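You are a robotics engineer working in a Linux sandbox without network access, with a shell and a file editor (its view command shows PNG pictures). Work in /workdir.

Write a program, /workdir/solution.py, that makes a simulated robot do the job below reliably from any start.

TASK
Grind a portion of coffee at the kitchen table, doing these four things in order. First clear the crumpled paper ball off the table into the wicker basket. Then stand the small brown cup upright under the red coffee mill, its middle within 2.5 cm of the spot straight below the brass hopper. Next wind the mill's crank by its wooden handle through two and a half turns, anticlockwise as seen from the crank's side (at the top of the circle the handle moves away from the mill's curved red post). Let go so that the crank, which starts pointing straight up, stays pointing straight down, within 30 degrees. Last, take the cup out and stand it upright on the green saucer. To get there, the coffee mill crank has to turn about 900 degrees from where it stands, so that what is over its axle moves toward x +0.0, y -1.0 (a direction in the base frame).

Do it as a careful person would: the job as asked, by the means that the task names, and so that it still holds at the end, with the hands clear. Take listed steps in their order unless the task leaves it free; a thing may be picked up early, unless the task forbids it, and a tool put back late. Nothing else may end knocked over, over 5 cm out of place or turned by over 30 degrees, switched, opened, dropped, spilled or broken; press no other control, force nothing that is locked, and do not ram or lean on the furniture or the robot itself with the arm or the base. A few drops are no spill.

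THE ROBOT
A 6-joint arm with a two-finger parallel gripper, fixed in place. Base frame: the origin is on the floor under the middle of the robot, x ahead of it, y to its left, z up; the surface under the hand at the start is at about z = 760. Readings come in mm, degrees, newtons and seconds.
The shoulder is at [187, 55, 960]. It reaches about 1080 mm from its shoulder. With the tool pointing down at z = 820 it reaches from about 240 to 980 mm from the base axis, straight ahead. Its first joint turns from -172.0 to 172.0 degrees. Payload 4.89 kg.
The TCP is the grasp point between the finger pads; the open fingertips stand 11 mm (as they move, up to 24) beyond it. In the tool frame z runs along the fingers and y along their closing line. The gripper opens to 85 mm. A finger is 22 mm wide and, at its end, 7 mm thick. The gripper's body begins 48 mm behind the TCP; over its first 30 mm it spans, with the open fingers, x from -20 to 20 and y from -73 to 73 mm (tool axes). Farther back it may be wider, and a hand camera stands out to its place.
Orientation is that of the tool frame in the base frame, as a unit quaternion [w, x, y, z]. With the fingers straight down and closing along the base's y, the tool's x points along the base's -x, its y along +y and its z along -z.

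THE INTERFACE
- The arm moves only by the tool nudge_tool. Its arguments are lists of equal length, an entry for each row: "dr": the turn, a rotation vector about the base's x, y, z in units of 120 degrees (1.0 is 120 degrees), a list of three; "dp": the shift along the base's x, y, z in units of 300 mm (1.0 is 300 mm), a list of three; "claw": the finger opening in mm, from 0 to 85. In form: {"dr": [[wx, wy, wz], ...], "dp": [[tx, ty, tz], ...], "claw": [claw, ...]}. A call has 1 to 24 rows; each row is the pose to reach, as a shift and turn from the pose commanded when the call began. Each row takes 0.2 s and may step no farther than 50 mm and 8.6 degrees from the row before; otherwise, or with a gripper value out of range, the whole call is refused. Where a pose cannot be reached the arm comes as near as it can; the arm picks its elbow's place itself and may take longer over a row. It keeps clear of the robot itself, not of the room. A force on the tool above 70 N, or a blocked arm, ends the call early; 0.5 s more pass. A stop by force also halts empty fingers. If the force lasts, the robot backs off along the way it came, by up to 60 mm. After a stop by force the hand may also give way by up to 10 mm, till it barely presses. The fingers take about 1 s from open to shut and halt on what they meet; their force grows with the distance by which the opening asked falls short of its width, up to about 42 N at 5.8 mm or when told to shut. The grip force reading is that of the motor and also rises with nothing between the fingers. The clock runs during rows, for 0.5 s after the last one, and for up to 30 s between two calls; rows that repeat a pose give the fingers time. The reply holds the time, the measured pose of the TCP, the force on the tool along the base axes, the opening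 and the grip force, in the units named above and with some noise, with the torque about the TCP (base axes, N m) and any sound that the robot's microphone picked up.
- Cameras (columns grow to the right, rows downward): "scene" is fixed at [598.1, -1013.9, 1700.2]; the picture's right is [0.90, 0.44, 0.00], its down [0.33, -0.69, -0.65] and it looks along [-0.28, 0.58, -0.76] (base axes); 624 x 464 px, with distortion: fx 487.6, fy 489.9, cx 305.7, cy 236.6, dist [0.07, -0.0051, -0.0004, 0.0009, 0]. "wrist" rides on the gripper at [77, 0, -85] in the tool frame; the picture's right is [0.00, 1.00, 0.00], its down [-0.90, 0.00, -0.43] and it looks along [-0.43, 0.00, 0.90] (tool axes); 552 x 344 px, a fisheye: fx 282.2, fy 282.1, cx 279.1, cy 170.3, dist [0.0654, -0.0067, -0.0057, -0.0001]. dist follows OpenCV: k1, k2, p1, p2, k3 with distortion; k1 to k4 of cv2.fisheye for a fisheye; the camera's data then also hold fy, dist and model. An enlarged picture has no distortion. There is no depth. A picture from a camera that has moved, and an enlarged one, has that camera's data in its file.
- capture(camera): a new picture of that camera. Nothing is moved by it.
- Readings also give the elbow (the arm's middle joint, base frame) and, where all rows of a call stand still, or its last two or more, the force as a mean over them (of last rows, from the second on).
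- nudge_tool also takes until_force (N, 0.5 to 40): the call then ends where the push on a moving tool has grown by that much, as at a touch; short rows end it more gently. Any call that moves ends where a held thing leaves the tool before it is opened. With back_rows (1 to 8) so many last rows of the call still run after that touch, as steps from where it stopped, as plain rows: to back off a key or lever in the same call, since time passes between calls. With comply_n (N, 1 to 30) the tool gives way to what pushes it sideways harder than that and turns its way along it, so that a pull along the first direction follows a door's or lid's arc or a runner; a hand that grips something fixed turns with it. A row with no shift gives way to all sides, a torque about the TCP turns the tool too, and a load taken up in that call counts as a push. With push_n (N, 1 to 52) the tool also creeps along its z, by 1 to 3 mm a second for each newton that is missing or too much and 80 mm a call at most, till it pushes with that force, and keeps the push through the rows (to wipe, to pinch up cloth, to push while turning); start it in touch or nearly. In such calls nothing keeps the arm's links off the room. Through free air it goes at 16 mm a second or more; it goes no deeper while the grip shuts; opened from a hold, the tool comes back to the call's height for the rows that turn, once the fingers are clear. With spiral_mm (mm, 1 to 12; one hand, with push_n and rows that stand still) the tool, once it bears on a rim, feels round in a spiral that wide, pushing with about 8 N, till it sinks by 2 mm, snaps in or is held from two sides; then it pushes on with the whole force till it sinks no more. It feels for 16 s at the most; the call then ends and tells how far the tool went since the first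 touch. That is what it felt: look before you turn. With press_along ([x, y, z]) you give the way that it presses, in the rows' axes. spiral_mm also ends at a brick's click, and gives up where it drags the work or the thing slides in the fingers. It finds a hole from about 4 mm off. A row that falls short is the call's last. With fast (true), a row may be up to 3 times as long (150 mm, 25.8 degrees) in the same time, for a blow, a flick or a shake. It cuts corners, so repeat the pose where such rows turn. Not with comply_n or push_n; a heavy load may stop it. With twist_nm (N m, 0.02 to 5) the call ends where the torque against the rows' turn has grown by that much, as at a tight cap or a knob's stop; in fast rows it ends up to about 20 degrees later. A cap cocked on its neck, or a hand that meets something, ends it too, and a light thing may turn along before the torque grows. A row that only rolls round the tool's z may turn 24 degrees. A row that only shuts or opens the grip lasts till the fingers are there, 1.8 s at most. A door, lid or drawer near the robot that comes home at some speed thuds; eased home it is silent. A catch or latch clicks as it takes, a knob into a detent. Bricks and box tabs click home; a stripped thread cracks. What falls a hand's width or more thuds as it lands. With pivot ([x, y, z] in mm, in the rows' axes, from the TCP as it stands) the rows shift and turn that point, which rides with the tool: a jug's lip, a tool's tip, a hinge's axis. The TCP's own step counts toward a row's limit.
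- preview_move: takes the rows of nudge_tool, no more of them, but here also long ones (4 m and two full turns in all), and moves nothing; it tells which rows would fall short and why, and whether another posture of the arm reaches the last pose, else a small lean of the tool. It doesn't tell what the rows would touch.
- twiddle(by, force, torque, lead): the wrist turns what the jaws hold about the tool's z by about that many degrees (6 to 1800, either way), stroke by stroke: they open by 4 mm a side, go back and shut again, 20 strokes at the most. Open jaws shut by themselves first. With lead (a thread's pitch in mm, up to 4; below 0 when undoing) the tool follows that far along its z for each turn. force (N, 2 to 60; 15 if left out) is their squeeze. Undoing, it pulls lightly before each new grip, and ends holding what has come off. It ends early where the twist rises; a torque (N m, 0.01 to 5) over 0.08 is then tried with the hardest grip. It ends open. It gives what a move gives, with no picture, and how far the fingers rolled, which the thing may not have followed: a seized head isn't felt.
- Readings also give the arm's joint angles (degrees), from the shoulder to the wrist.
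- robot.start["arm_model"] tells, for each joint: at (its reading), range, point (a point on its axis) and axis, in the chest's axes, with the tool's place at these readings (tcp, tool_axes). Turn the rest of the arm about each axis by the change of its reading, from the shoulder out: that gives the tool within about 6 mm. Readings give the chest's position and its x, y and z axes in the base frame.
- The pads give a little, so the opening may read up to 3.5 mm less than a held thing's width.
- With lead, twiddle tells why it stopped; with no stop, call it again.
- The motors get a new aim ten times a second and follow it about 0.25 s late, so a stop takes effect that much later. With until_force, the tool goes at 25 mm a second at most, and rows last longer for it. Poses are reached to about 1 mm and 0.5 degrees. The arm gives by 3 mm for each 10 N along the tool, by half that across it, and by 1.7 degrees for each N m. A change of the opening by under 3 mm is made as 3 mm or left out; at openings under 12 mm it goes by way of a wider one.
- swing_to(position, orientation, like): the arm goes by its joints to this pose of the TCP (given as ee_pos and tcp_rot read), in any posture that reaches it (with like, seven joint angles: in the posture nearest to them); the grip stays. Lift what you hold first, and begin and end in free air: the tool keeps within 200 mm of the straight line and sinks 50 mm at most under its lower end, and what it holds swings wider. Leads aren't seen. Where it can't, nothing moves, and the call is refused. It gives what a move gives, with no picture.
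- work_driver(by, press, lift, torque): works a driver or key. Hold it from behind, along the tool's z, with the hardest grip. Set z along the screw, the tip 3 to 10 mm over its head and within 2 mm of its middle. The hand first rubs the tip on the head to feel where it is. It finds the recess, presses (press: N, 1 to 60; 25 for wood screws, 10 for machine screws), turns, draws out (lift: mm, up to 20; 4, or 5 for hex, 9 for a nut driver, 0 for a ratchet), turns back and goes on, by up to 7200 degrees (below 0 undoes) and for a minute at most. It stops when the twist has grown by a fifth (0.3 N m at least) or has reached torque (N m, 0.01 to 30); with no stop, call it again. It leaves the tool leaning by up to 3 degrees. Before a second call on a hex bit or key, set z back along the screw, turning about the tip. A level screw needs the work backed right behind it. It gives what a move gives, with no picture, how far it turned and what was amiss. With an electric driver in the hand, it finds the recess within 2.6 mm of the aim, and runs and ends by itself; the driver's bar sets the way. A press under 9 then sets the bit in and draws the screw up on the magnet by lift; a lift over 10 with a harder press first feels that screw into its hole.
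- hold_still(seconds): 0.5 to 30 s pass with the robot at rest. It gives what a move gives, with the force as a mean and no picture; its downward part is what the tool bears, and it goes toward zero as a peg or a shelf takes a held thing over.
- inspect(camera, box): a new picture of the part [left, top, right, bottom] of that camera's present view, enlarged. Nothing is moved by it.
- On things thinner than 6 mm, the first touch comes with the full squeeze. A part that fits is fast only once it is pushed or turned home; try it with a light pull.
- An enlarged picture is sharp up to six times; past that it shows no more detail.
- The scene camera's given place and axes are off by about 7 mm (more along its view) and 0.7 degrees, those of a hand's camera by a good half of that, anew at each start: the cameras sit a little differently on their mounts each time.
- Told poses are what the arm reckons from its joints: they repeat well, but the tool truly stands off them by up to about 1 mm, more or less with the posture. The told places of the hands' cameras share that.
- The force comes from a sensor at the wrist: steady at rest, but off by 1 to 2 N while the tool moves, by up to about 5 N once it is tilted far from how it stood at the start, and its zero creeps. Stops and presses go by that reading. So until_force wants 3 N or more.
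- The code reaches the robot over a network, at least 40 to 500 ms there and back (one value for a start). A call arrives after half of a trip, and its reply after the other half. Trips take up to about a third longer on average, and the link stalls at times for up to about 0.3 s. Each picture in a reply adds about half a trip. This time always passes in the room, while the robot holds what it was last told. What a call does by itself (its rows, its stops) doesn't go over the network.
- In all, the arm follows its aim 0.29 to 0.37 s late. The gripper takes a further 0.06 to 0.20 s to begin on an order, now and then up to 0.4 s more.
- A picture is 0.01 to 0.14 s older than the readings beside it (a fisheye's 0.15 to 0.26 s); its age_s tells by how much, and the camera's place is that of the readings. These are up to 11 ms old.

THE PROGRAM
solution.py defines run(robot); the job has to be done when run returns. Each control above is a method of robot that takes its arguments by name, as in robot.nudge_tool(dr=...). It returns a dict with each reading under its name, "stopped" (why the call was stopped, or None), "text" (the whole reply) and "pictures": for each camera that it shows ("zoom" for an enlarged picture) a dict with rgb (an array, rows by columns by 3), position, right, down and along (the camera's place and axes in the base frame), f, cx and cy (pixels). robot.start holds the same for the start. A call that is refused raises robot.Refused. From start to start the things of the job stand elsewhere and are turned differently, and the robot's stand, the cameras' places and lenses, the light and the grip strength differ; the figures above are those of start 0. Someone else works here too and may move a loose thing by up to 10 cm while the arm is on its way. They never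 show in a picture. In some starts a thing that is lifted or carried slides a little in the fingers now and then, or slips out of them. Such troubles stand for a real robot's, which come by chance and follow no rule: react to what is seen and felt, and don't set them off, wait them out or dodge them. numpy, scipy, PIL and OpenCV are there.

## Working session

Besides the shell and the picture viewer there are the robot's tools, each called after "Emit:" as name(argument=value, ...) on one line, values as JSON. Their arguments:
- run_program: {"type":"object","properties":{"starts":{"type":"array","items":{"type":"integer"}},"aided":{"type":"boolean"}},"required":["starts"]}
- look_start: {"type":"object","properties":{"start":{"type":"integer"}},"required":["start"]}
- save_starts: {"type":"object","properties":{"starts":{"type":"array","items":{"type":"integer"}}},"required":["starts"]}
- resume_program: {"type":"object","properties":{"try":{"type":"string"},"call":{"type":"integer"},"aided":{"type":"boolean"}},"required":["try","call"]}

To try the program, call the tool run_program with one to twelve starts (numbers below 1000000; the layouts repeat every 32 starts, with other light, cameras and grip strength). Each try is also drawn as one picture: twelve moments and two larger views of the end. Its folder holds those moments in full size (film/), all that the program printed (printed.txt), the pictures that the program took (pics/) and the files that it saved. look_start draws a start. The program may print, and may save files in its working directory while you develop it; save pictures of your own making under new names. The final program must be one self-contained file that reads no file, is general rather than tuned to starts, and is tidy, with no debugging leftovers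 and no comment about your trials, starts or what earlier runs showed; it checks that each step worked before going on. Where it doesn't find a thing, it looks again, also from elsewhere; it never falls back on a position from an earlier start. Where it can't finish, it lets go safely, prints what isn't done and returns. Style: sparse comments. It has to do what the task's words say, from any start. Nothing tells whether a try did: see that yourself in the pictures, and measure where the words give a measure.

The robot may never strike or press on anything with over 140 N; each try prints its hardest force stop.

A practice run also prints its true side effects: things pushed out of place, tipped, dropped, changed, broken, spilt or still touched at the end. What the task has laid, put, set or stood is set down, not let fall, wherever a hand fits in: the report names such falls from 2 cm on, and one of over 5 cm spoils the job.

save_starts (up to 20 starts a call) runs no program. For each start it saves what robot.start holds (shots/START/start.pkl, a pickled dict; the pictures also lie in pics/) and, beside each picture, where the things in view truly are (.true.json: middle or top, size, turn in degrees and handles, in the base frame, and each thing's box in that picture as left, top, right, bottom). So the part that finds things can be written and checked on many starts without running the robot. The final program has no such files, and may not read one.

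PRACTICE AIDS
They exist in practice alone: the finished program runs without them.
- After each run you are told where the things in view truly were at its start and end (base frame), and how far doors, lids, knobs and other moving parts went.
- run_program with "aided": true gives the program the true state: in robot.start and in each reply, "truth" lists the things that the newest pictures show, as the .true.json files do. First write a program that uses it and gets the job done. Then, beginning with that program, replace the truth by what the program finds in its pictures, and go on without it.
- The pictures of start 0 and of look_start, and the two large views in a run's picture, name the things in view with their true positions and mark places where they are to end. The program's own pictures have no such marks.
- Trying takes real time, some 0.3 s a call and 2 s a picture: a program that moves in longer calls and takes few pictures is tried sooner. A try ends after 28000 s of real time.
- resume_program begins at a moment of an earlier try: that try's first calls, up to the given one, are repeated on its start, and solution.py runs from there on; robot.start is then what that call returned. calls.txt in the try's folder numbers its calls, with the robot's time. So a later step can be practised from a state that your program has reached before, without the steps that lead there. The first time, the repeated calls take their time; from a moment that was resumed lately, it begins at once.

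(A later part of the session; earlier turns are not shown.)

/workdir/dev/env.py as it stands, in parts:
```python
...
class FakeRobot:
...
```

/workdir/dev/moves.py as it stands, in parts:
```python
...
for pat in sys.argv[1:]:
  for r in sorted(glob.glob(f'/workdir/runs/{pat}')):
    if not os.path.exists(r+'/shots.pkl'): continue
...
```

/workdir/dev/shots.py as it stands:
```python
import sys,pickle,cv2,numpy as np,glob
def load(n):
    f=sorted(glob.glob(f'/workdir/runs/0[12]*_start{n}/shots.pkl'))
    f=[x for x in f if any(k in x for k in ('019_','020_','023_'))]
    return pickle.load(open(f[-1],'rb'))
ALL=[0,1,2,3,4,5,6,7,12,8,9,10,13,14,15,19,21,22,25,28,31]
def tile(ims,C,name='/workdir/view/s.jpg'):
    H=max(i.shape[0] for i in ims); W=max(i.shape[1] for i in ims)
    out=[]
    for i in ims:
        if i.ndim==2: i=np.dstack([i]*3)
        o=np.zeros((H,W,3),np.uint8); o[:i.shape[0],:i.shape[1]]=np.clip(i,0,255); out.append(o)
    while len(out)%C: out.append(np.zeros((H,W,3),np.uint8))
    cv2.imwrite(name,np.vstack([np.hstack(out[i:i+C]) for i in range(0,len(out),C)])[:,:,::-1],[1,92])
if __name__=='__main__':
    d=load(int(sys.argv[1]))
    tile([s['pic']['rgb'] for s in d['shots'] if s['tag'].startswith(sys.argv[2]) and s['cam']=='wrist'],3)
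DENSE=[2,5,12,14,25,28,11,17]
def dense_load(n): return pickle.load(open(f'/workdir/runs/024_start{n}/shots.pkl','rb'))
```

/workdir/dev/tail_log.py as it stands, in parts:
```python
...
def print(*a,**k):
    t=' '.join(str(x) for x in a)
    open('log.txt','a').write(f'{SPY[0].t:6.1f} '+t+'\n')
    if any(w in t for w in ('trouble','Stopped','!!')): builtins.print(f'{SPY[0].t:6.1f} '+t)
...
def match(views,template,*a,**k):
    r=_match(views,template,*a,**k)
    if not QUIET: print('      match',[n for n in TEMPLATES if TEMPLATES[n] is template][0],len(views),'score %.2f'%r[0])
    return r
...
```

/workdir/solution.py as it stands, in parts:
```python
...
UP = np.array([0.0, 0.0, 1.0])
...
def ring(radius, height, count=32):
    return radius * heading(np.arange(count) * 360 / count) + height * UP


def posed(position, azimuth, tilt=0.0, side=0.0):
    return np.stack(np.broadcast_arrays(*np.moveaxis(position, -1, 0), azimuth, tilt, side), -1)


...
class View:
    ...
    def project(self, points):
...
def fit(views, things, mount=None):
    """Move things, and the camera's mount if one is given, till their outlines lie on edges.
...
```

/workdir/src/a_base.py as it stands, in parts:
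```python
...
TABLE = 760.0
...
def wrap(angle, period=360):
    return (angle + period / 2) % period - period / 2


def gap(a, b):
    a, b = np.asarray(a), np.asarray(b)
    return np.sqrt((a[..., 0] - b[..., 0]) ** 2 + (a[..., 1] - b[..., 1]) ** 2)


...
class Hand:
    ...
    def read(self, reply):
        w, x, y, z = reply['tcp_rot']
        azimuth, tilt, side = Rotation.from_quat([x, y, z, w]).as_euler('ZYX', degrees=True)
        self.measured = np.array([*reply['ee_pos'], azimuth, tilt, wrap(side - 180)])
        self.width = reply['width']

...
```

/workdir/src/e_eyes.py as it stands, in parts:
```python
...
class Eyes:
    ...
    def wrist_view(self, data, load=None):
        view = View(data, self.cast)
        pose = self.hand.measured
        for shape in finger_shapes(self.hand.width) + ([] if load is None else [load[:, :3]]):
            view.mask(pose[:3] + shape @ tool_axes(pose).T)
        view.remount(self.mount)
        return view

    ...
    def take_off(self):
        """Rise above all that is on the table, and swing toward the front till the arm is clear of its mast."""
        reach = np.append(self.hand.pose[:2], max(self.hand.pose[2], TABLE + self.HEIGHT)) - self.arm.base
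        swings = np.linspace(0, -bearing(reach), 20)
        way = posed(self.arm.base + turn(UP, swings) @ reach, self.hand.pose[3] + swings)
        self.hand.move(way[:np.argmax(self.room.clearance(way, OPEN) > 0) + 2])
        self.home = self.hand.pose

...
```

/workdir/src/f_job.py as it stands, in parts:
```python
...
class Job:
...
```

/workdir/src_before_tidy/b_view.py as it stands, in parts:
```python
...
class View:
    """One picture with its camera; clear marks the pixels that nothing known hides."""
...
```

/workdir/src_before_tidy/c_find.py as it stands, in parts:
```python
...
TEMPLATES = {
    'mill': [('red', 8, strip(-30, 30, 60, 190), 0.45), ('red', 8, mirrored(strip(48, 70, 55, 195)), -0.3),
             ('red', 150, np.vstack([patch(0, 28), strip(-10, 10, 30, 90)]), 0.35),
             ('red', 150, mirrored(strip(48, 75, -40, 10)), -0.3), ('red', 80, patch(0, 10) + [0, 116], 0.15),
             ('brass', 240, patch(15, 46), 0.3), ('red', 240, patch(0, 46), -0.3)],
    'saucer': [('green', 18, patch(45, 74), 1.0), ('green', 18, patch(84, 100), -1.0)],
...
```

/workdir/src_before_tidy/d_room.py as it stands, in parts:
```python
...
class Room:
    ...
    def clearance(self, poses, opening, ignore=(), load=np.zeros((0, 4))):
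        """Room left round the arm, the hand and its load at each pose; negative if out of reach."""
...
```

```bash
cd /workdir; cat > dev/t_start.py <<'E'
import sys; sys.path.insert(0,'/workdir/dev')
exec(open('/workdir/dev/env.py').read())
for s in sorted(int(x) for x in os.listdir('shots') if x.isdigit()):
    if s<300: continue
    st=pickle.load(open(f'shots/{s}/start.pkl','rb'))
    T=json.load(open(glob.glob(f'shots/{s}/pics/*scene.true.json')[0]))
    T=T if isinstance(T,list) else T.get('things',T)
    m=[t for t in T if t['name'].startswith('spot')]
    job=Job(FakeRobot(st)); p0=job.hand.pose
    def move(stops,**k): job.hand.pose=stops[-1]; job.n=len(stops)
    job.hand.move=move
    views = [View(st['pictures']['scene']), job.eyes.wrist_view(st['pictures']['wrist'])]
    job.eyes.take_off()
    score, mill = match(views, TEMPLATES['mill'], np.append(job.arm.base[:2], TABLE), 950, 14, np.arange(0, 360, 15.0))
    e=(round(float(gap(mill.foot,m[0]['top']))),round(wrap(mill.yaw-m[0]['yaw']))) if m else None
    print(s,s%32,st['joint angles'][:2],job.room.clearance(p0,85),job.n,'score %.2f'%score,e)
E
python3 dev/t_start.py
```

```text
320 0 [-106.9, -3.3] 87.40000000000009 2 score 0.79 (5, 0)
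321 1 [65.7, -8.5] 7.75493087041491 2 score 0.85 (21, 0)
324 4 [-32.8, -1.7] 26.59999999999991 2 score 0.88 (8, 0)
326 6 [86.8, -5.8] 108.09999999999991 2 score 0.74 (5, 0)
327 7 [43.8, 2.8] 72.70000000000005 2 score 0.54 (67, -15)
328 8 [18.8, 1.2] 70.07802202197786 2 score 0.89 (10, 0)
330 10 [65.3, 1.2] 45.90000000000009 2 score 0.74 (11, 0)
338 18 [-51.6, -14.2] 20.178022021977995 2 score 0.92 (12, 0)
343 23 [25.6, -12.9] 34.90000000000009 2 score 0.80 (9, 0)
349 29 [90.4, -2.7] 82.29999999999995 2 score 0.76 (5, 0)
352 0 [-53.9, 3.5] 51.700000000000045 2 score 0.85 (12, 0)
353 1 [73.3, 6.2] 27.200000000000045 2 score 0.82 (4, 0)
356 4 [-77.0, -6.5] 93.79999999999995 2 score 1.04 (7, 0)
358 6 [53.5, -3.7] 28.57802202197786 2 score 0.90 (5, 0)
359 7 [67.4, -5.4] 102.49900020199948 2 score 0.76 (6, 0)
360 8 [85.3, 7.9] 27.200000000000045 2 score 0.90 (13, 0)
362 10 [43.2, -15.4] 42.700000000000045 2 score 0.96 (5, 0)
370 18 [-93.5, 6.4] 20.90000000000009 2 score 0.81 (2, 0)
375 23 [9.1, 0.0] 96.40000000000009 2 score 0.71 (5, 0)
381 29 [79.5, 7.1] 35.09999999999991 2 score 0.76 (5, 0)
384 0 [-44.7, 0.3] 94.0 2 score 0.94 (10, 0)
385 1 [61.0, 4.8] 69.47792104415794 2 score 0.80 (4, 0)
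388 4 [-90.3, -7.3] 30.499022100977754 2 score 0.98 (9, 0)
390 6 [74.7, -5.0] 78.5 2 score 0.93 (9, 0)
391 7 [90.3, -3.0] 59.0 2 score 0.68 (26, -15)
392 8 [60.8, 10.7] 23.39900020199957 2 score 0.87 (13, 0)
402 18 [-75.5, 3.7] 16.37792104415803 2 score 0.89 (15, 0)
407 23 [33.3, 1.6] 77.90000000000009 2 score 0.93 (18, 0)
413 29 [18.0, 0.5] 94.0 2 score 0.63 (22, -15)
416 0 [-72.6, -7.3] 94.09999999999991 2 score 1.01 (5, 0)
420 4 [-86.6, 2.3] 84.5 2 score 0.77 (7, 0)
434 18 [-48.0, 0.0] 55.5 2 score 0.78 (12, 0)
448 0 [-89.5, -7.5] 87.29999999999995 2 score 0.85 (12, 0)
452 4 [-40.0, -0.4] 60.59999999999991 2 score 0.82 (7, 0)
466 18 [-40.5, 0.1] 91.3769653691038 2 score 0.67 (18, 0)
480 0 [-39.2, -0.7] 30.90000000000009 2 score 0.76 (12, 0)
484 4 [-62.9, -9.9] 104.39902210097785 2 score 0.82 (12, 0)
498 18 [-37.7, -1.9] 68.40000000000009 2 score 0.81 (12, 0)
512 0 [-96.0, 0.4] 36.07712336862983 2 score 0.90 (5, 0)
530 18 [-54.8, -5.5] 10.799999999999955 2 score 0.84 (13, 0)
```

Emit:
run_program(starts=[160,82,327,172,173,174,175,176,177,179,180,181])

```text
start 160: the program ran to its end; ended at 436 s after 226 calls; force stops 0; side effects: none; picture: runs/038_start160/film.png
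truly, at the start (base frame, mm): paper ball middle [220.0, -781.0, 778.0], turned 56.0 degrees; wicker basket middle [240.0, -365.0, 812.0], turned -101.0 degrees; coffee cup middle [430.0, -530.0, 789.0], turned -63.0 degrees; spot under the coffee mill top [470.0, -445.0, 760.0], turned 0.0 degrees; coffee mill crank middle [550.0, -445.0, 963.0], turned to 0.0 degrees (shut 0.0, open 360.0); glass saucer middle [600.0, -600.0, 771.0], turned 0.0 degrees; kitchen roll middle [-160.0, -480.0, 880.0], turned 0.0 degrees; glass plate middle [42.0, -675.0, 770.0], turned 0.0 degrees
truly, at the end (base frame, mm): paper ball middle [234.0, -373.0, 784.0], turned 74.0 degrees; wicker basket middle [240.0, -365.0, 812.0], turned -101.0 degrees; coffee cup middle [594.0, -605.0, 796.0], turned -133.0 degrees; spot under the coffee mill top [470.0, -445.0, 760.0], turned 0.0 degrees; coffee mill crank middle [550.0, -443.0, 867.0], turned to 902.2 degrees (shut 0.0, open 360.0); glass saucer middle [600.0, -600.0, 771.0], turned 0.0 degrees; kitchen roll middle [-160.0, -480.0, 880.0], turned 0.0 degrees; glass plate middle [42.0, -675.0, 770.0], turned 0.0 degrees
truly, parts that move: coffee mill crank turns from 0 (shut) to 360 (open) degrees: 0 at the start, -0.1 to 902.2 on the way, 902.2 at the end; nutcracker lever turns from 0 (shut) to 76 (open) degrees: 0 at the start, 0 to 0 on the way, 0 at the end; pastry press lever turns from 0 (shut) to 76 (open) degrees: 0 at the start, 0 to 0 on the way, 0 at the end
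All four steps are done.

start 82: the program ran to its end; ended at 447 s after 220 calls; force stops 0; side effects: none; picture: runs/038_start82/film.png
truly, at the start (base frame, mm): paper ball middle [152.0, -835.0, 778.0], turned -44.0 degrees; wicker basket middle [-12.0, -497.0, 812.0], turned -71.0 degrees; coffee cup middle [212.0, -508.0, 789.0], turned 99.0 degrees; spot under the coffee mill top [370.0, -545.0, 760.0], turned 0.0 degrees; coffee mill crank middle [450.0, -545.0, 963.0], turned to 0.0 degrees (shut 0.0, open 360.0); glass saucer middle [500.0, -700.0, 771.0], turned 0.0 degrees; kitchen roll middle [-260.0, -580.0, 880.0], turned 0.0 degrees; glass plate middle [-58.0, -775.0, 770.0], turned 0.0 degrees
truly, at the end (base frame, mm): paper ball middle [16.0, -496.0, 784.0], turned -28.0 degrees; wicker basket middle [-12.0, -497.0, 812.0], turned -71.0 degrees; coffee cup middle [504.0, -691.0, 796.0], turned 63.0 degrees; spot under the coffee mill top [370.0, -545.0, 760.0], turned 0.0 degrees; coffee mill crank middle [450.0, -543.0, 867.0], turned to 902.7 degrees (shut 0.0, open 360.0); glass saucer middle [500.0, -700.0, 771.0], turned 0.0 degrees
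truly, parts that move: coffee mill crank turns from 0 (shut) to 360 (open) degrees: 0 at the start, 0 to 902.7 on the way, 902.7 at the end; nutcracker lever turns from 0 (shut) to 76 (open) degrees: 0 at the start, 0 to 0 on the way, 0 at the end; pastry press lever turns from 0 (shut) to 76 (open) degrees: 0 at the start, 0 to 0 on the way, 0 at the end
All four steps are done.

start 327: the program ran to its end; ended at 468 s after 210 calls; force stops 0; side effects: none; picture: runs/038_start327/film.png
truly, at the start (base frame, mm): paper ball middle [487.0, 541.0, 778.0], turned -33.0 degrees; wicker basket middle [412.0, 246.0, 812.0], turned 52.0 degrees; coffee cup middle [312.0, 538.0, 789.0], turned 154.0 degrees; spot under the coffee mill top [194.0, 576.0, 760.0], turned 135.0 degrees; coffee mill crank middle [138.0, 633.0, 963.0], turned to 0.0 degrees (shut 0.0, open 360.0); glass saucer middle [212.0, 778.0, 771.0], turned 135.0 degrees
truly, at the end (base frame, mm): paper ball middle [390.0, 242.0, 784.0], turned -8.0 degrees; wicker basket middle [412.0, 246.0, 812.0], turned 52.0 degrees; coffee cup middle [202.0, 778.0, 796.0], turned 174.0 degrees; spot under the coffee mill top [194.0, 576.0, 760.0], turned 135.0 degrees; coffee mill crank middle [137.0, 632.0, 867.0], turned to 901.7 degrees (shut 0.0, open 360.0); glass saucer middle [212.0, 778.0, 771.0], turned 135.0 degrees
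truly, parts that move: coffee mill crank turns from 0 (shut) to 360 (open) degrees: 0 at the start, 0 to 901.7 on the way, 901.7 at the end; nutcracker lever turns from 0 (shut) to 76 (open) degrees: 0 at the start, 0 to 0 on the way, 0 at the end; pastry press lever turns from 0 (shut) to 76 (open) degrees: 0 at the start, 0 to 0 on the way, 0 at the end
All four steps are done.

start 172: the program ran to its end; ended at 485 s after 258 calls; force stops 0; side effects: none; picture: runs/038_start172/film.png
truly, at the start (base frame, mm): paper ball middle [820.0, -408.0, 778.0], turned 141.0 degrees; wicker basket middle [400.0, -211.0, 812.0], turned -162.0 degrees; coffee cup middle [691.0, -72.0, 789.0], turned -161.0 degrees; spot under the coffee mill top [718.0, 18.0, 760.0], turned 45.0 degrees; coffee mill crank middle [774.0, 74.0, 963.0], turned to 0.0 degrees (shut 0.0, open 360.0); glass saucer middle [919.0, 0.0, 771.0], turned 45.0 degrees
truly, at the end (base frame, mm): paper ball middle [401.0, -185.0, 784.0], turned 142.0 degrees; wicker basket middle [400.0, -211.0, 812.0], turned -162.0 degrees; coffee cup middle [918.0, -8.0, 796.0], turned -94.0 degrees; spot under the coffee mill top [718.0, 18.0, 760.0], turned 45.0 degrees; coffee mill crank middle [773.0, 75.0, 867.0], turned to 901.6 degrees (shut 0.0, open 360.0); glass saucer middle [919.0, 0.0, 771.0], turned 45.0 degrees
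truly, parts that move: coffee mill crank turns from 0 (shut) to 360 (open) degrees: 0 at the start, 0 to 901.6 on the way, 901.6 at the end; nutcracker lever turns from 0 (shut) to 76 (open) degrees: 0 at the start, 0 to 0 on the way, 0 at the end; pastry press lever turns from 0 (shut) to 76 (open) degrees: 0 at the start, 0 to 0 on the way, 0 at the end
All four steps are done.

start 173: the program ran to its end; ended at 464 s after 232 calls; force stops 0; side effects: none; picture: runs/038_start173/film.png
truly, at the start (base frame, mm): paper ball middle [749.0, -25.0, 778.0], turned 107.0 degrees; wicker basket middle [543.0, -179.0, 812.0], turned -151.0 degrees; coffee cup middle [484.0, 105.0, 789.0], turned -37.0 degrees; spot under the coffee mill top [595.0, 220.0, 760.0], turned 90.0 degrees; coffee mill crank middle [595.0, 300.0, 963.0], turned to 0.0 degrees (shut 0.0, open 360.0); glass saucer middle [750.0, 350.0, 771.0], turned 90.0 degrees; nutcracker lever middle [560.0, 480.0, 950.0], turned to 0.0 degrees (shut 0.0, open 76.0)
truly, at the end (base frame, mm): paper ball middle [551.0, -190.0, 784.0], turned 126.0 degrees; wicker basket middle [543.0, -179.0, 812.0], turned -151.0 degrees; coffee cup middle [754.0, 342.0, 796.0], turned -67.0 degrees; spot under the coffee mill top [595.0, 220.0, 760.0], turned 90.0 degrees; coffee mill crank middle [594.0, 300.0, 867.0], turned to 900.9 degrees (shut 0.0, open 360.0); glass saucer middle [750.0, 350.0, 771.0], turned 90.0 degrees; nutcracker lever middle [560.0, 480.0, 950.0], turned to 0.0 degrees (shut 0.0, open 76.0)
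truly, parts that move: coffee mill crank turns from 0 (shut) to 360 (open) degrees: 0 at the start, 0 to 900.9 on the way, 900.9 at the end; nutcracker lever turns from 0 (shut) to 76 (open) degrees: 0 at the start, 0 to 0 on the way, 0 at the end; pastry press lever turns from 0 (shut) to 76 (open) degrees: 0 at the start, 0 to 0 on the way, 0 at the end
All four steps are done.

start 174: the program ran to its end; ended at 511 s after 220 calls; force stops 0; side effects: none; picture: runs/038_start174/film.png
truly, at the start (base frame, mm): paper ball middle [580.0, -339.0, 778.0], turned -30.0 degrees; wicker basket middle [296.0, -397.0, 812.0], turned -134.0 degrees; coffee cup middle [465.0, -304.0, 789.0], turned -66.0 degrees; spot under the coffee mill top [576.0, -195.0, 760.0], turned 45.0 degrees; coffee mill crank middle [633.0, -138.0, 963.0], turned to 0.0 degrees (shut 0.0, open 360.0); glass saucer middle [778.0, -212.0, 771.0], turned 45.0 degrees; nutcracker lever middle [735.0, 14.0, 950.0], turned to 0.0 degrees (shut 0.0, open 76.0)
truly, at the end (base frame, mm): paper ball middle [302.0, -393.0, 784.0], turned -13.0 degrees; wicker basket middle [296.0, -397.0, 812.0], turned -134.0 degrees; coffee cup middle [778.0, -221.0, 796.0], turned -95.0 degrees; spot under the coffee mill top [576.0, -195.0, 760.0], turned 45.0 degrees; coffee mill crank middle [632.0, -138.0, 867.0], turned to 900.7 degrees (shut 0.0, open 360.0); glass saucer middle [778.0, -212.0, 771.0], turned 45.0 degrees; nutcracker lever middle [735.0, 14.0, 950.0], turned to 0.0 degrees (shut 0.0, open 76.0)
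truly, parts that move: coffee mill crank turns from 0 (shut) to 360 (open) degrees: 0 at the start, 0 to 900.7 on the way, 900.7 at the end; nutcracker lever turns from 0 (shut) to 76 (open) degrees: 0 at the start, 0 to 0 on the way, 0 at the end; pastry press lever turns from 0 (shut) to 76 (open) degrees: 0 at the start, 0 to 0 on the way, 0 at the end
All four steps are done.

start 175: the program ran to its end; ended at 470 s after 205 calls; force stops 0; side effects: none; picture: runs/038_start175/film.png
truly, at the start (base frame, mm): paper ball middle [535.0, -576.0, 778.0], turned -93.0 degrees; wicker basket middle [291.0, -501.0, 812.0], turned 45.0 degrees; coffee cup middle [435.0, -255.0, 789.0], turned 74.0 degrees; spot under the coffee mill top [541.0, -230.0, 760.0], turned 45.0 degrees; coffee mill crank middle [598.0, -173.0, 963.0], turned to 0.0 degrees (shut 0.0, open 360.0); glass saucer middle [742.0, -247.0, 771.0], turned 45.0 degrees; kitchen roll middle [120.0, -700.0, 880.0], turned 45.0 degrees
truly, at the end (base frame, mm): paper ball middle [256.0, -500.0, 784.0], turned -110.0 degrees; wicker basket middle [291.0, -501.0, 812.0], turned 45.0 degrees; coffee cup middle [744.0, -238.0, 796.0], turned 80.0 degrees; spot under the coffee mill top [541.0, -230.0, 760.0], turned 45.0 degrees; coffee mill crank middle [597.0, -172.0, 867.0], turned to 901.2 degrees (shut 0.0, open 360.0); glass saucer middle [742.0, -247.0, 771.0], turned 45.0 degrees; kitchen roll middle [120.0, -700.0, 880.0], turned 45.0 degrees
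truly, parts that move: coffee mill crank turns from 0 (shut) to 360 (open) degrees: 0 at the start, 0 to 901.2 on the way, 901.2 at the end; nutcracker lever turns from 0 (shut) to 76 (open) degrees: 0 at the start, 0 to 0 on the way, 0 at the end; pastry press lever turns from 0 (shut) to 76 (open) degrees: 0 at the start, 0 to 0 on the way, 0 at the end
All four steps are done.

start 176: the program ran to its end; ended at 395 s after 202 calls; force stops 0; side effects: none; picture: runs/038_start176/film.png
truly, at the start (base frame, mm): paper ball middle [735.0, 158.0, 778.0], turned -168.0 degrees; wicker basket middle [371.0, 34.0, 812.0], turned 10.0 degrees; coffee cup middle [365.0, 262.0, 789.0], turned -20.0 degrees; spot under the coffee mill top [445.0, 370.0, 760.0], turned 90.0 degrees; coffee mill crank middle [445.0, 450.0, 963.0], turned to 0.0 degrees (shut 0.0, open 360.0); glass saucer middle [600.0, 500.0, 771.0], turned 90.0 degrees; mortar middle [670.0, 280.0, 804.0], turned 90.0 degrees
truly, at the end (base frame, mm): paper ball middle [402.0, 44.0, 784.0], turned -159.0 degrees; wicker basket middle [371.0, 34.0, 812.0], turned 10.0 degrees; coffee cup middle [607.0, 495.0, 796.0], turned -42.0 degrees; spot under the coffee mill top [445.0, 370.0, 760.0], turned 90.0 degrees; coffee mill crank middle [444.0, 450.0, 867.0], turned to 900.6 degrees (shut 0.0, open 360.0); glass saucer middle [600.0, 500.0, 771.0], turned 90.0 degrees; mortar middle [670.0, 280.0, 804.0], turned 90.0 degrees
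truly, parts that move: coffee mill crank turns from 0 (shut) to 360 (open) degrees: 0 at the start, 0 to 900.6 on the way, 900.6 at the end; nutcracker lever turns from 0 (shut) to 76 (open) degrees: 0 at the start, 0 to 0 on the way, 0 at the end; pastry press lever turns from 0 (shut) to 76 (open) degrees: 0 at the start, 0 to 0 on the way, 0 at the end
All four steps are done.

start 177: the program ran to its end; ended at 510 s after 233 calls; force stops 0; side effects: none; picture: runs/038_start177/film.png
truly, at the start (base frame, mm): paper ball middle [939.0, 17.0, 778.0], turned -1.0 degrees; wicker basket middle [562.0, -195.0, 812.0], turned -84.0 degrees; coffee cup middle [689.0, 143.0, 789.0], turned -15.0 degrees; spot under the coffee mill top [645.0, 220.0, 760.0], turned 90.0 degrees; coffee mill crank middle [645.0, 300.0, 963.0], turned to 0.0 degrees (shut 0.0, open 360.0); glass saucer middle [800.0, 350.0, 771.0], turned 90.0 degrees; nutcracker lever middle [610.0, 480.0, 950.0], turned to 0.0 degrees (shut 0.0, open 76.0)
truly, at the end (base frame, mm): paper ball middle [573.0, -187.0, 784.0], turned -15.0 degrees; wicker basket middle [562.0, -195.0, 812.0], turned -84.0 degrees; coffee cup middle [805.0, 343.0, 796.0], turned -55.0 degrees; spot under the coffee mill top [645.0, 220.0, 760.0], turned 90.0 degrees; coffee mill crank middle [644.0, 300.0, 867.0], turned to 901.5 degrees (shut 0.0, open 360.0); glass saucer middle [800.0, 350.0, 771.0], turned 90.0 degrees; nutcracker lever middle [610.0, 480.0, 950.0], turned to 0.0 degrees (shut 0.0, open 76.0)
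truly, parts that move: coffee mill crank turns from 0 (shut) to 360 (open) degrees: 0 at the start, 0 to 901.5 on the way, 901.5 at the end; nutcracker lever turns from 0 (shut) to 76 (open) degrees: 0 at the start, 0 to 0 on the way, 0 at the end; pastry press lever turns from 0 (shut) to 76 (open) degrees: 0 at the start, 0 to 0 on the way, 0 at the end
All four steps are done.

start 179: the program ran to its end; ended at 443 s after 248 calls; force stops 0; side effects: none; picture: runs/038_start179/film.png
truly, at the start (base frame, mm): paper ball middle [730.0, 322.0, 778.0], turned -3.0 degrees; wicker basket middle [416.0, 189.0, 812.0], turned 89.0 degrees; coffee cup middle [534.0, 486.0, 789.0], turned -116.0 degrees; spot under the coffee mill top [445.0, 570.0, 760.0], turned 90.0 degrees; coffee mill crank middle [445.0, 650.0, 963.0], turned to 0.0 degrees (shut 0.0, open 360.0); glass saucer middle [600.0, 700.0, 771.0], turned 90.0 degrees
truly, at the end (base frame, mm): paper ball middle [415.0, 212.0, 784.0], turned -16.0 degrees; wicker basket middle [416.0, 189.0, 812.0], turned 89.0 degrees; coffee cup middle [603.0, 691.0, 796.0], turned -68.0 degrees; spot under the coffee mill top [445.0, 570.0, 760.0], turned 90.0 degrees; coffee mill crank middle [443.0, 650.0, 867.0], turned to 902.2 degrees (shut 0.0, open 360.0); glass saucer middle [600.0, 700.0, 771.0], turned 90.0 degrees
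truly, parts that move: coffee mill crank turns from 0 (shut) to 360 (open) degrees: 0 at the start, -0.1 to 902.2 on the way, 902.2 at the end; nutcracker lever turns from 0 (shut) to 76 (open) degrees: 0 at the start, 0 to 0 on the way, 0 at the end; pastry press lever turns from 0 (shut) to 76 (open) degrees: 0 at the start, 0 to 0 on the way, 0 at the end
All four steps are done.

start 180: the program ran to its end; ended at 420 s after 224 calls; force stops 0; side effects: none; picture: runs/038_start180/film.png
truly, at the start (base frame, mm): paper ball middle [598.0, -656.0, 778.0], turned -36.0 degrees; wicker basket middle [232.0, -465.0, 812.0], turned 102.0 degrees; coffee cup middle [454.0, -314.0, 789.0], turned -128.0 degrees; spot under the coffee mill top [541.0, -230.0, 760.0], turned 45.0 degrees; coffee mill crank middle [597.0, -174.0, 963.0], turned to 0.0 degrees (shut 0.0, open 360.0); glass saucer middle [742.0, -248.0, 771.0], turned 45.0 degrees; nutcracker lever middle [700.0, -21.0, 950.0], turned to 0.0 degrees (shut 0.0, open 76.0)
truly, at the end (base frame, mm): paper ball middle [240.0, -453.0, 784.0], turned -26.0 degrees; wicker basket middle [232.0, -465.0, 812.0], turned 102.0 degrees; coffee cup middle [738.0, -256.0, 796.0], turned -116.0 degrees; spot under the coffee mill top [541.0, -230.0, 760.0], turned 45.0 degrees; coffee mill crank middle [596.0, -172.0, 867.0], turned to 902.1 degrees (shut 0.0, open 360.0); glass saucer middle [742.0, -248.0, 771.0], turned 45.0 degrees; nutcracker lever middle [700.0, -21.0, 950.0], turned to 0.0 degrees (shut 0.0, open 76.0)
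truly, parts that move: coffee mill crank turns from 0 (shut) to 360 (open) degrees: 0 at the start, -0.2 to 902.1 on the way, 902.1 at the end; nutcracker lever turns from 0 (shut) to 76 (open) degrees: 0 at the start, 0 to 0 on the way, 0 at the end; pastry press lever turns from 0 (shut) to 76 (open) degrees: 0 at the start, 0 to 0 on the way, 0 at the end
All four steps are done.

start 181: the program ran to its end; ended at 545 s after 239 calls; force stops 0; side effects: none; picture: runs/038_start181/film.png
truly, at the start (base frame, mm): paper ball middle [641.0, -611.0, 778.0], turned -44.0 degrees; wicker basket middle [213.0, -428.0, 812.0], turned 35.0 degrees; coffee cup middle [354.0, -262.0, 789.0], turned -42.0 degrees; spot under the coffee mill top [576.0, -195.0, 760.0], turned 45.0 degrees; coffee mill crank middle [633.0, -138.0, 963.0], turned to 0.0 degrees (shut 0.0, open 360.0); glass saucer middle [778.0, -212.0, 771.0], turned 45.0 degrees; nutcracker lever middle [735.0, 14.0, 950.0], turned to 0.0 degrees (shut 0.0, open 76.0); pastry press lever middle [888.0, 200.0, 943.0], turned to 0.0 degrees (shut 0.0, open 76.0)
truly, at the end (base frame, mm): paper ball middle [209.0, -428.0, 784.0], turned -47.0 degrees; wicker basket middle [213.0, -428.0, 812.0], turned 35.0 degrees; coffee cup middle [775.0, -221.0, 796.0], turned -114.0 degrees; spot under the coffee mill top [576.0, -195.0, 760.0], turned 45.0 degrees; coffee mill crank middle [631.0, -136.0, 867.0], turned to 902.8 degrees (shut 0.0, open 360.0); glass saucer middle [778.0, -212.0, 771.0], turned 45.0 degrees; nutcracker lever middle [735.0, 14.0, 950.0], turned to 0.0 degrees (shut 0.0, open 76.0); pastry press lever middle [888.0, 200.0, 943.0], turned to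 0.0 degrees (shut 0.0, open 76.0)
truly, parts that move: coffee mill crank turns from 0 (shut) to 360 (open) degrees: 0 at the start, -0.1 to 902.8 on the way, 902.8 at the end; nutcracker lever turns from 0 (shut) to 76 (open) degrees: 0 at the start, 0 to 0 on the way, 0 at the end; pastry press lever turns from 0 (shut) to 76 (open) degrees: 0 at the start, 0 to 0 on the way, 0 at the end
All four steps are done.
```

```bash
cd /workdir; cp solution.py final_v2.py; cat > dev/under.py <<'E'
import sys; sys.path.insert(0,'/workdir/dev')
exec(open('/workdir/dev/env.py').read())
from PIL import Image
def spot_of(s):
    for k in range(s%32,600,32):
        for f in glob.glob(f'/workdir/shots/{k}/pics/*.true.json'):
            T=json.load(open(f)); T=T if isinstance(T,list) else T.get('things',T)
            for t in T:
                if t['name'].startswith('spot'): return np.array(t['top'],float)
ims=[]
for run_ in sorted(glob.glob('/workdir/runs/'+sys.argv[1])):
    s=int(run_.split('start')[1]); spot=spot_of(s); out=[]; best=None
    for f in sorted(glob.glob(run_+'/pics/*_wrist.json')):
        d=json.load(open(f)); d['rgb']=np.array(Image.open(f[:-4]+'png').convert('RGB'))
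        if gap(d['position'],spot)>330 or d['position'][2]>1130: continue
        v=View(d); sc,c=match([v],TEMPLATES['cup'],spot,40,2.5)
        sh=fit([v],{'cup':c})[1]['cup']
        if sh>0.6 and sc>0.6:
            out.append(f"{os.path.basename(f)[:3]}:{gap(c.foot,spot):.1f}")
            if best is None: best=(d['rgb'].copy(),v)
    print(s,' '.join(out))
    if best:
        im,v=best
        for r,col in ((30.2,(0,255,0)),(55.2,(0,255,255))):
            cv2.polylines(im,[v.project(spot+ring(r,58.5)).round().astype(np.int32)],True,col,1)
        x,y=np.clip(v.project((spot+58*UP)[None])[0].astype(int),[130,110],[422,234]); im=im[y-110:y+110,x-130:x+130].copy()
        cv2.putText(im,str(s),(4,16),0,0.55,(255,255,255),2); ims.append(im)
while len(ims)%4: ims.append(ims[0]*0)
Image.fromarray(np.vstack([np.hstack(ims[i:i+4]) for i in range(0,len(ims),4)])).save('/workdir/view/under.jpg',quality=85)
E
python3 dev/under.py '038_*'
```

```text
160 124:54.9 137:4.8 221:4.9 225:19.2 238:51.4 241:51.9 244:51.6
172 156:2.2 256:4.0 259:3.3
173 144:5.9 228:5.0
174 141:4.8 221:4.2 224:5.9
175 123:8.9 203:9.1 206:36.3
176 120:2.9 196:3.4 199:16.7
177 141:0.9 234:2.0 237:12.0
179 136:4.4 246:2.8 249:21.9
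180 139:6.0 219:5.8
181 160:3.6 238:4.8 242:20.7
327 122:8.9 208:6.7
82 125:2.5 219:2.5 222:4.8
```

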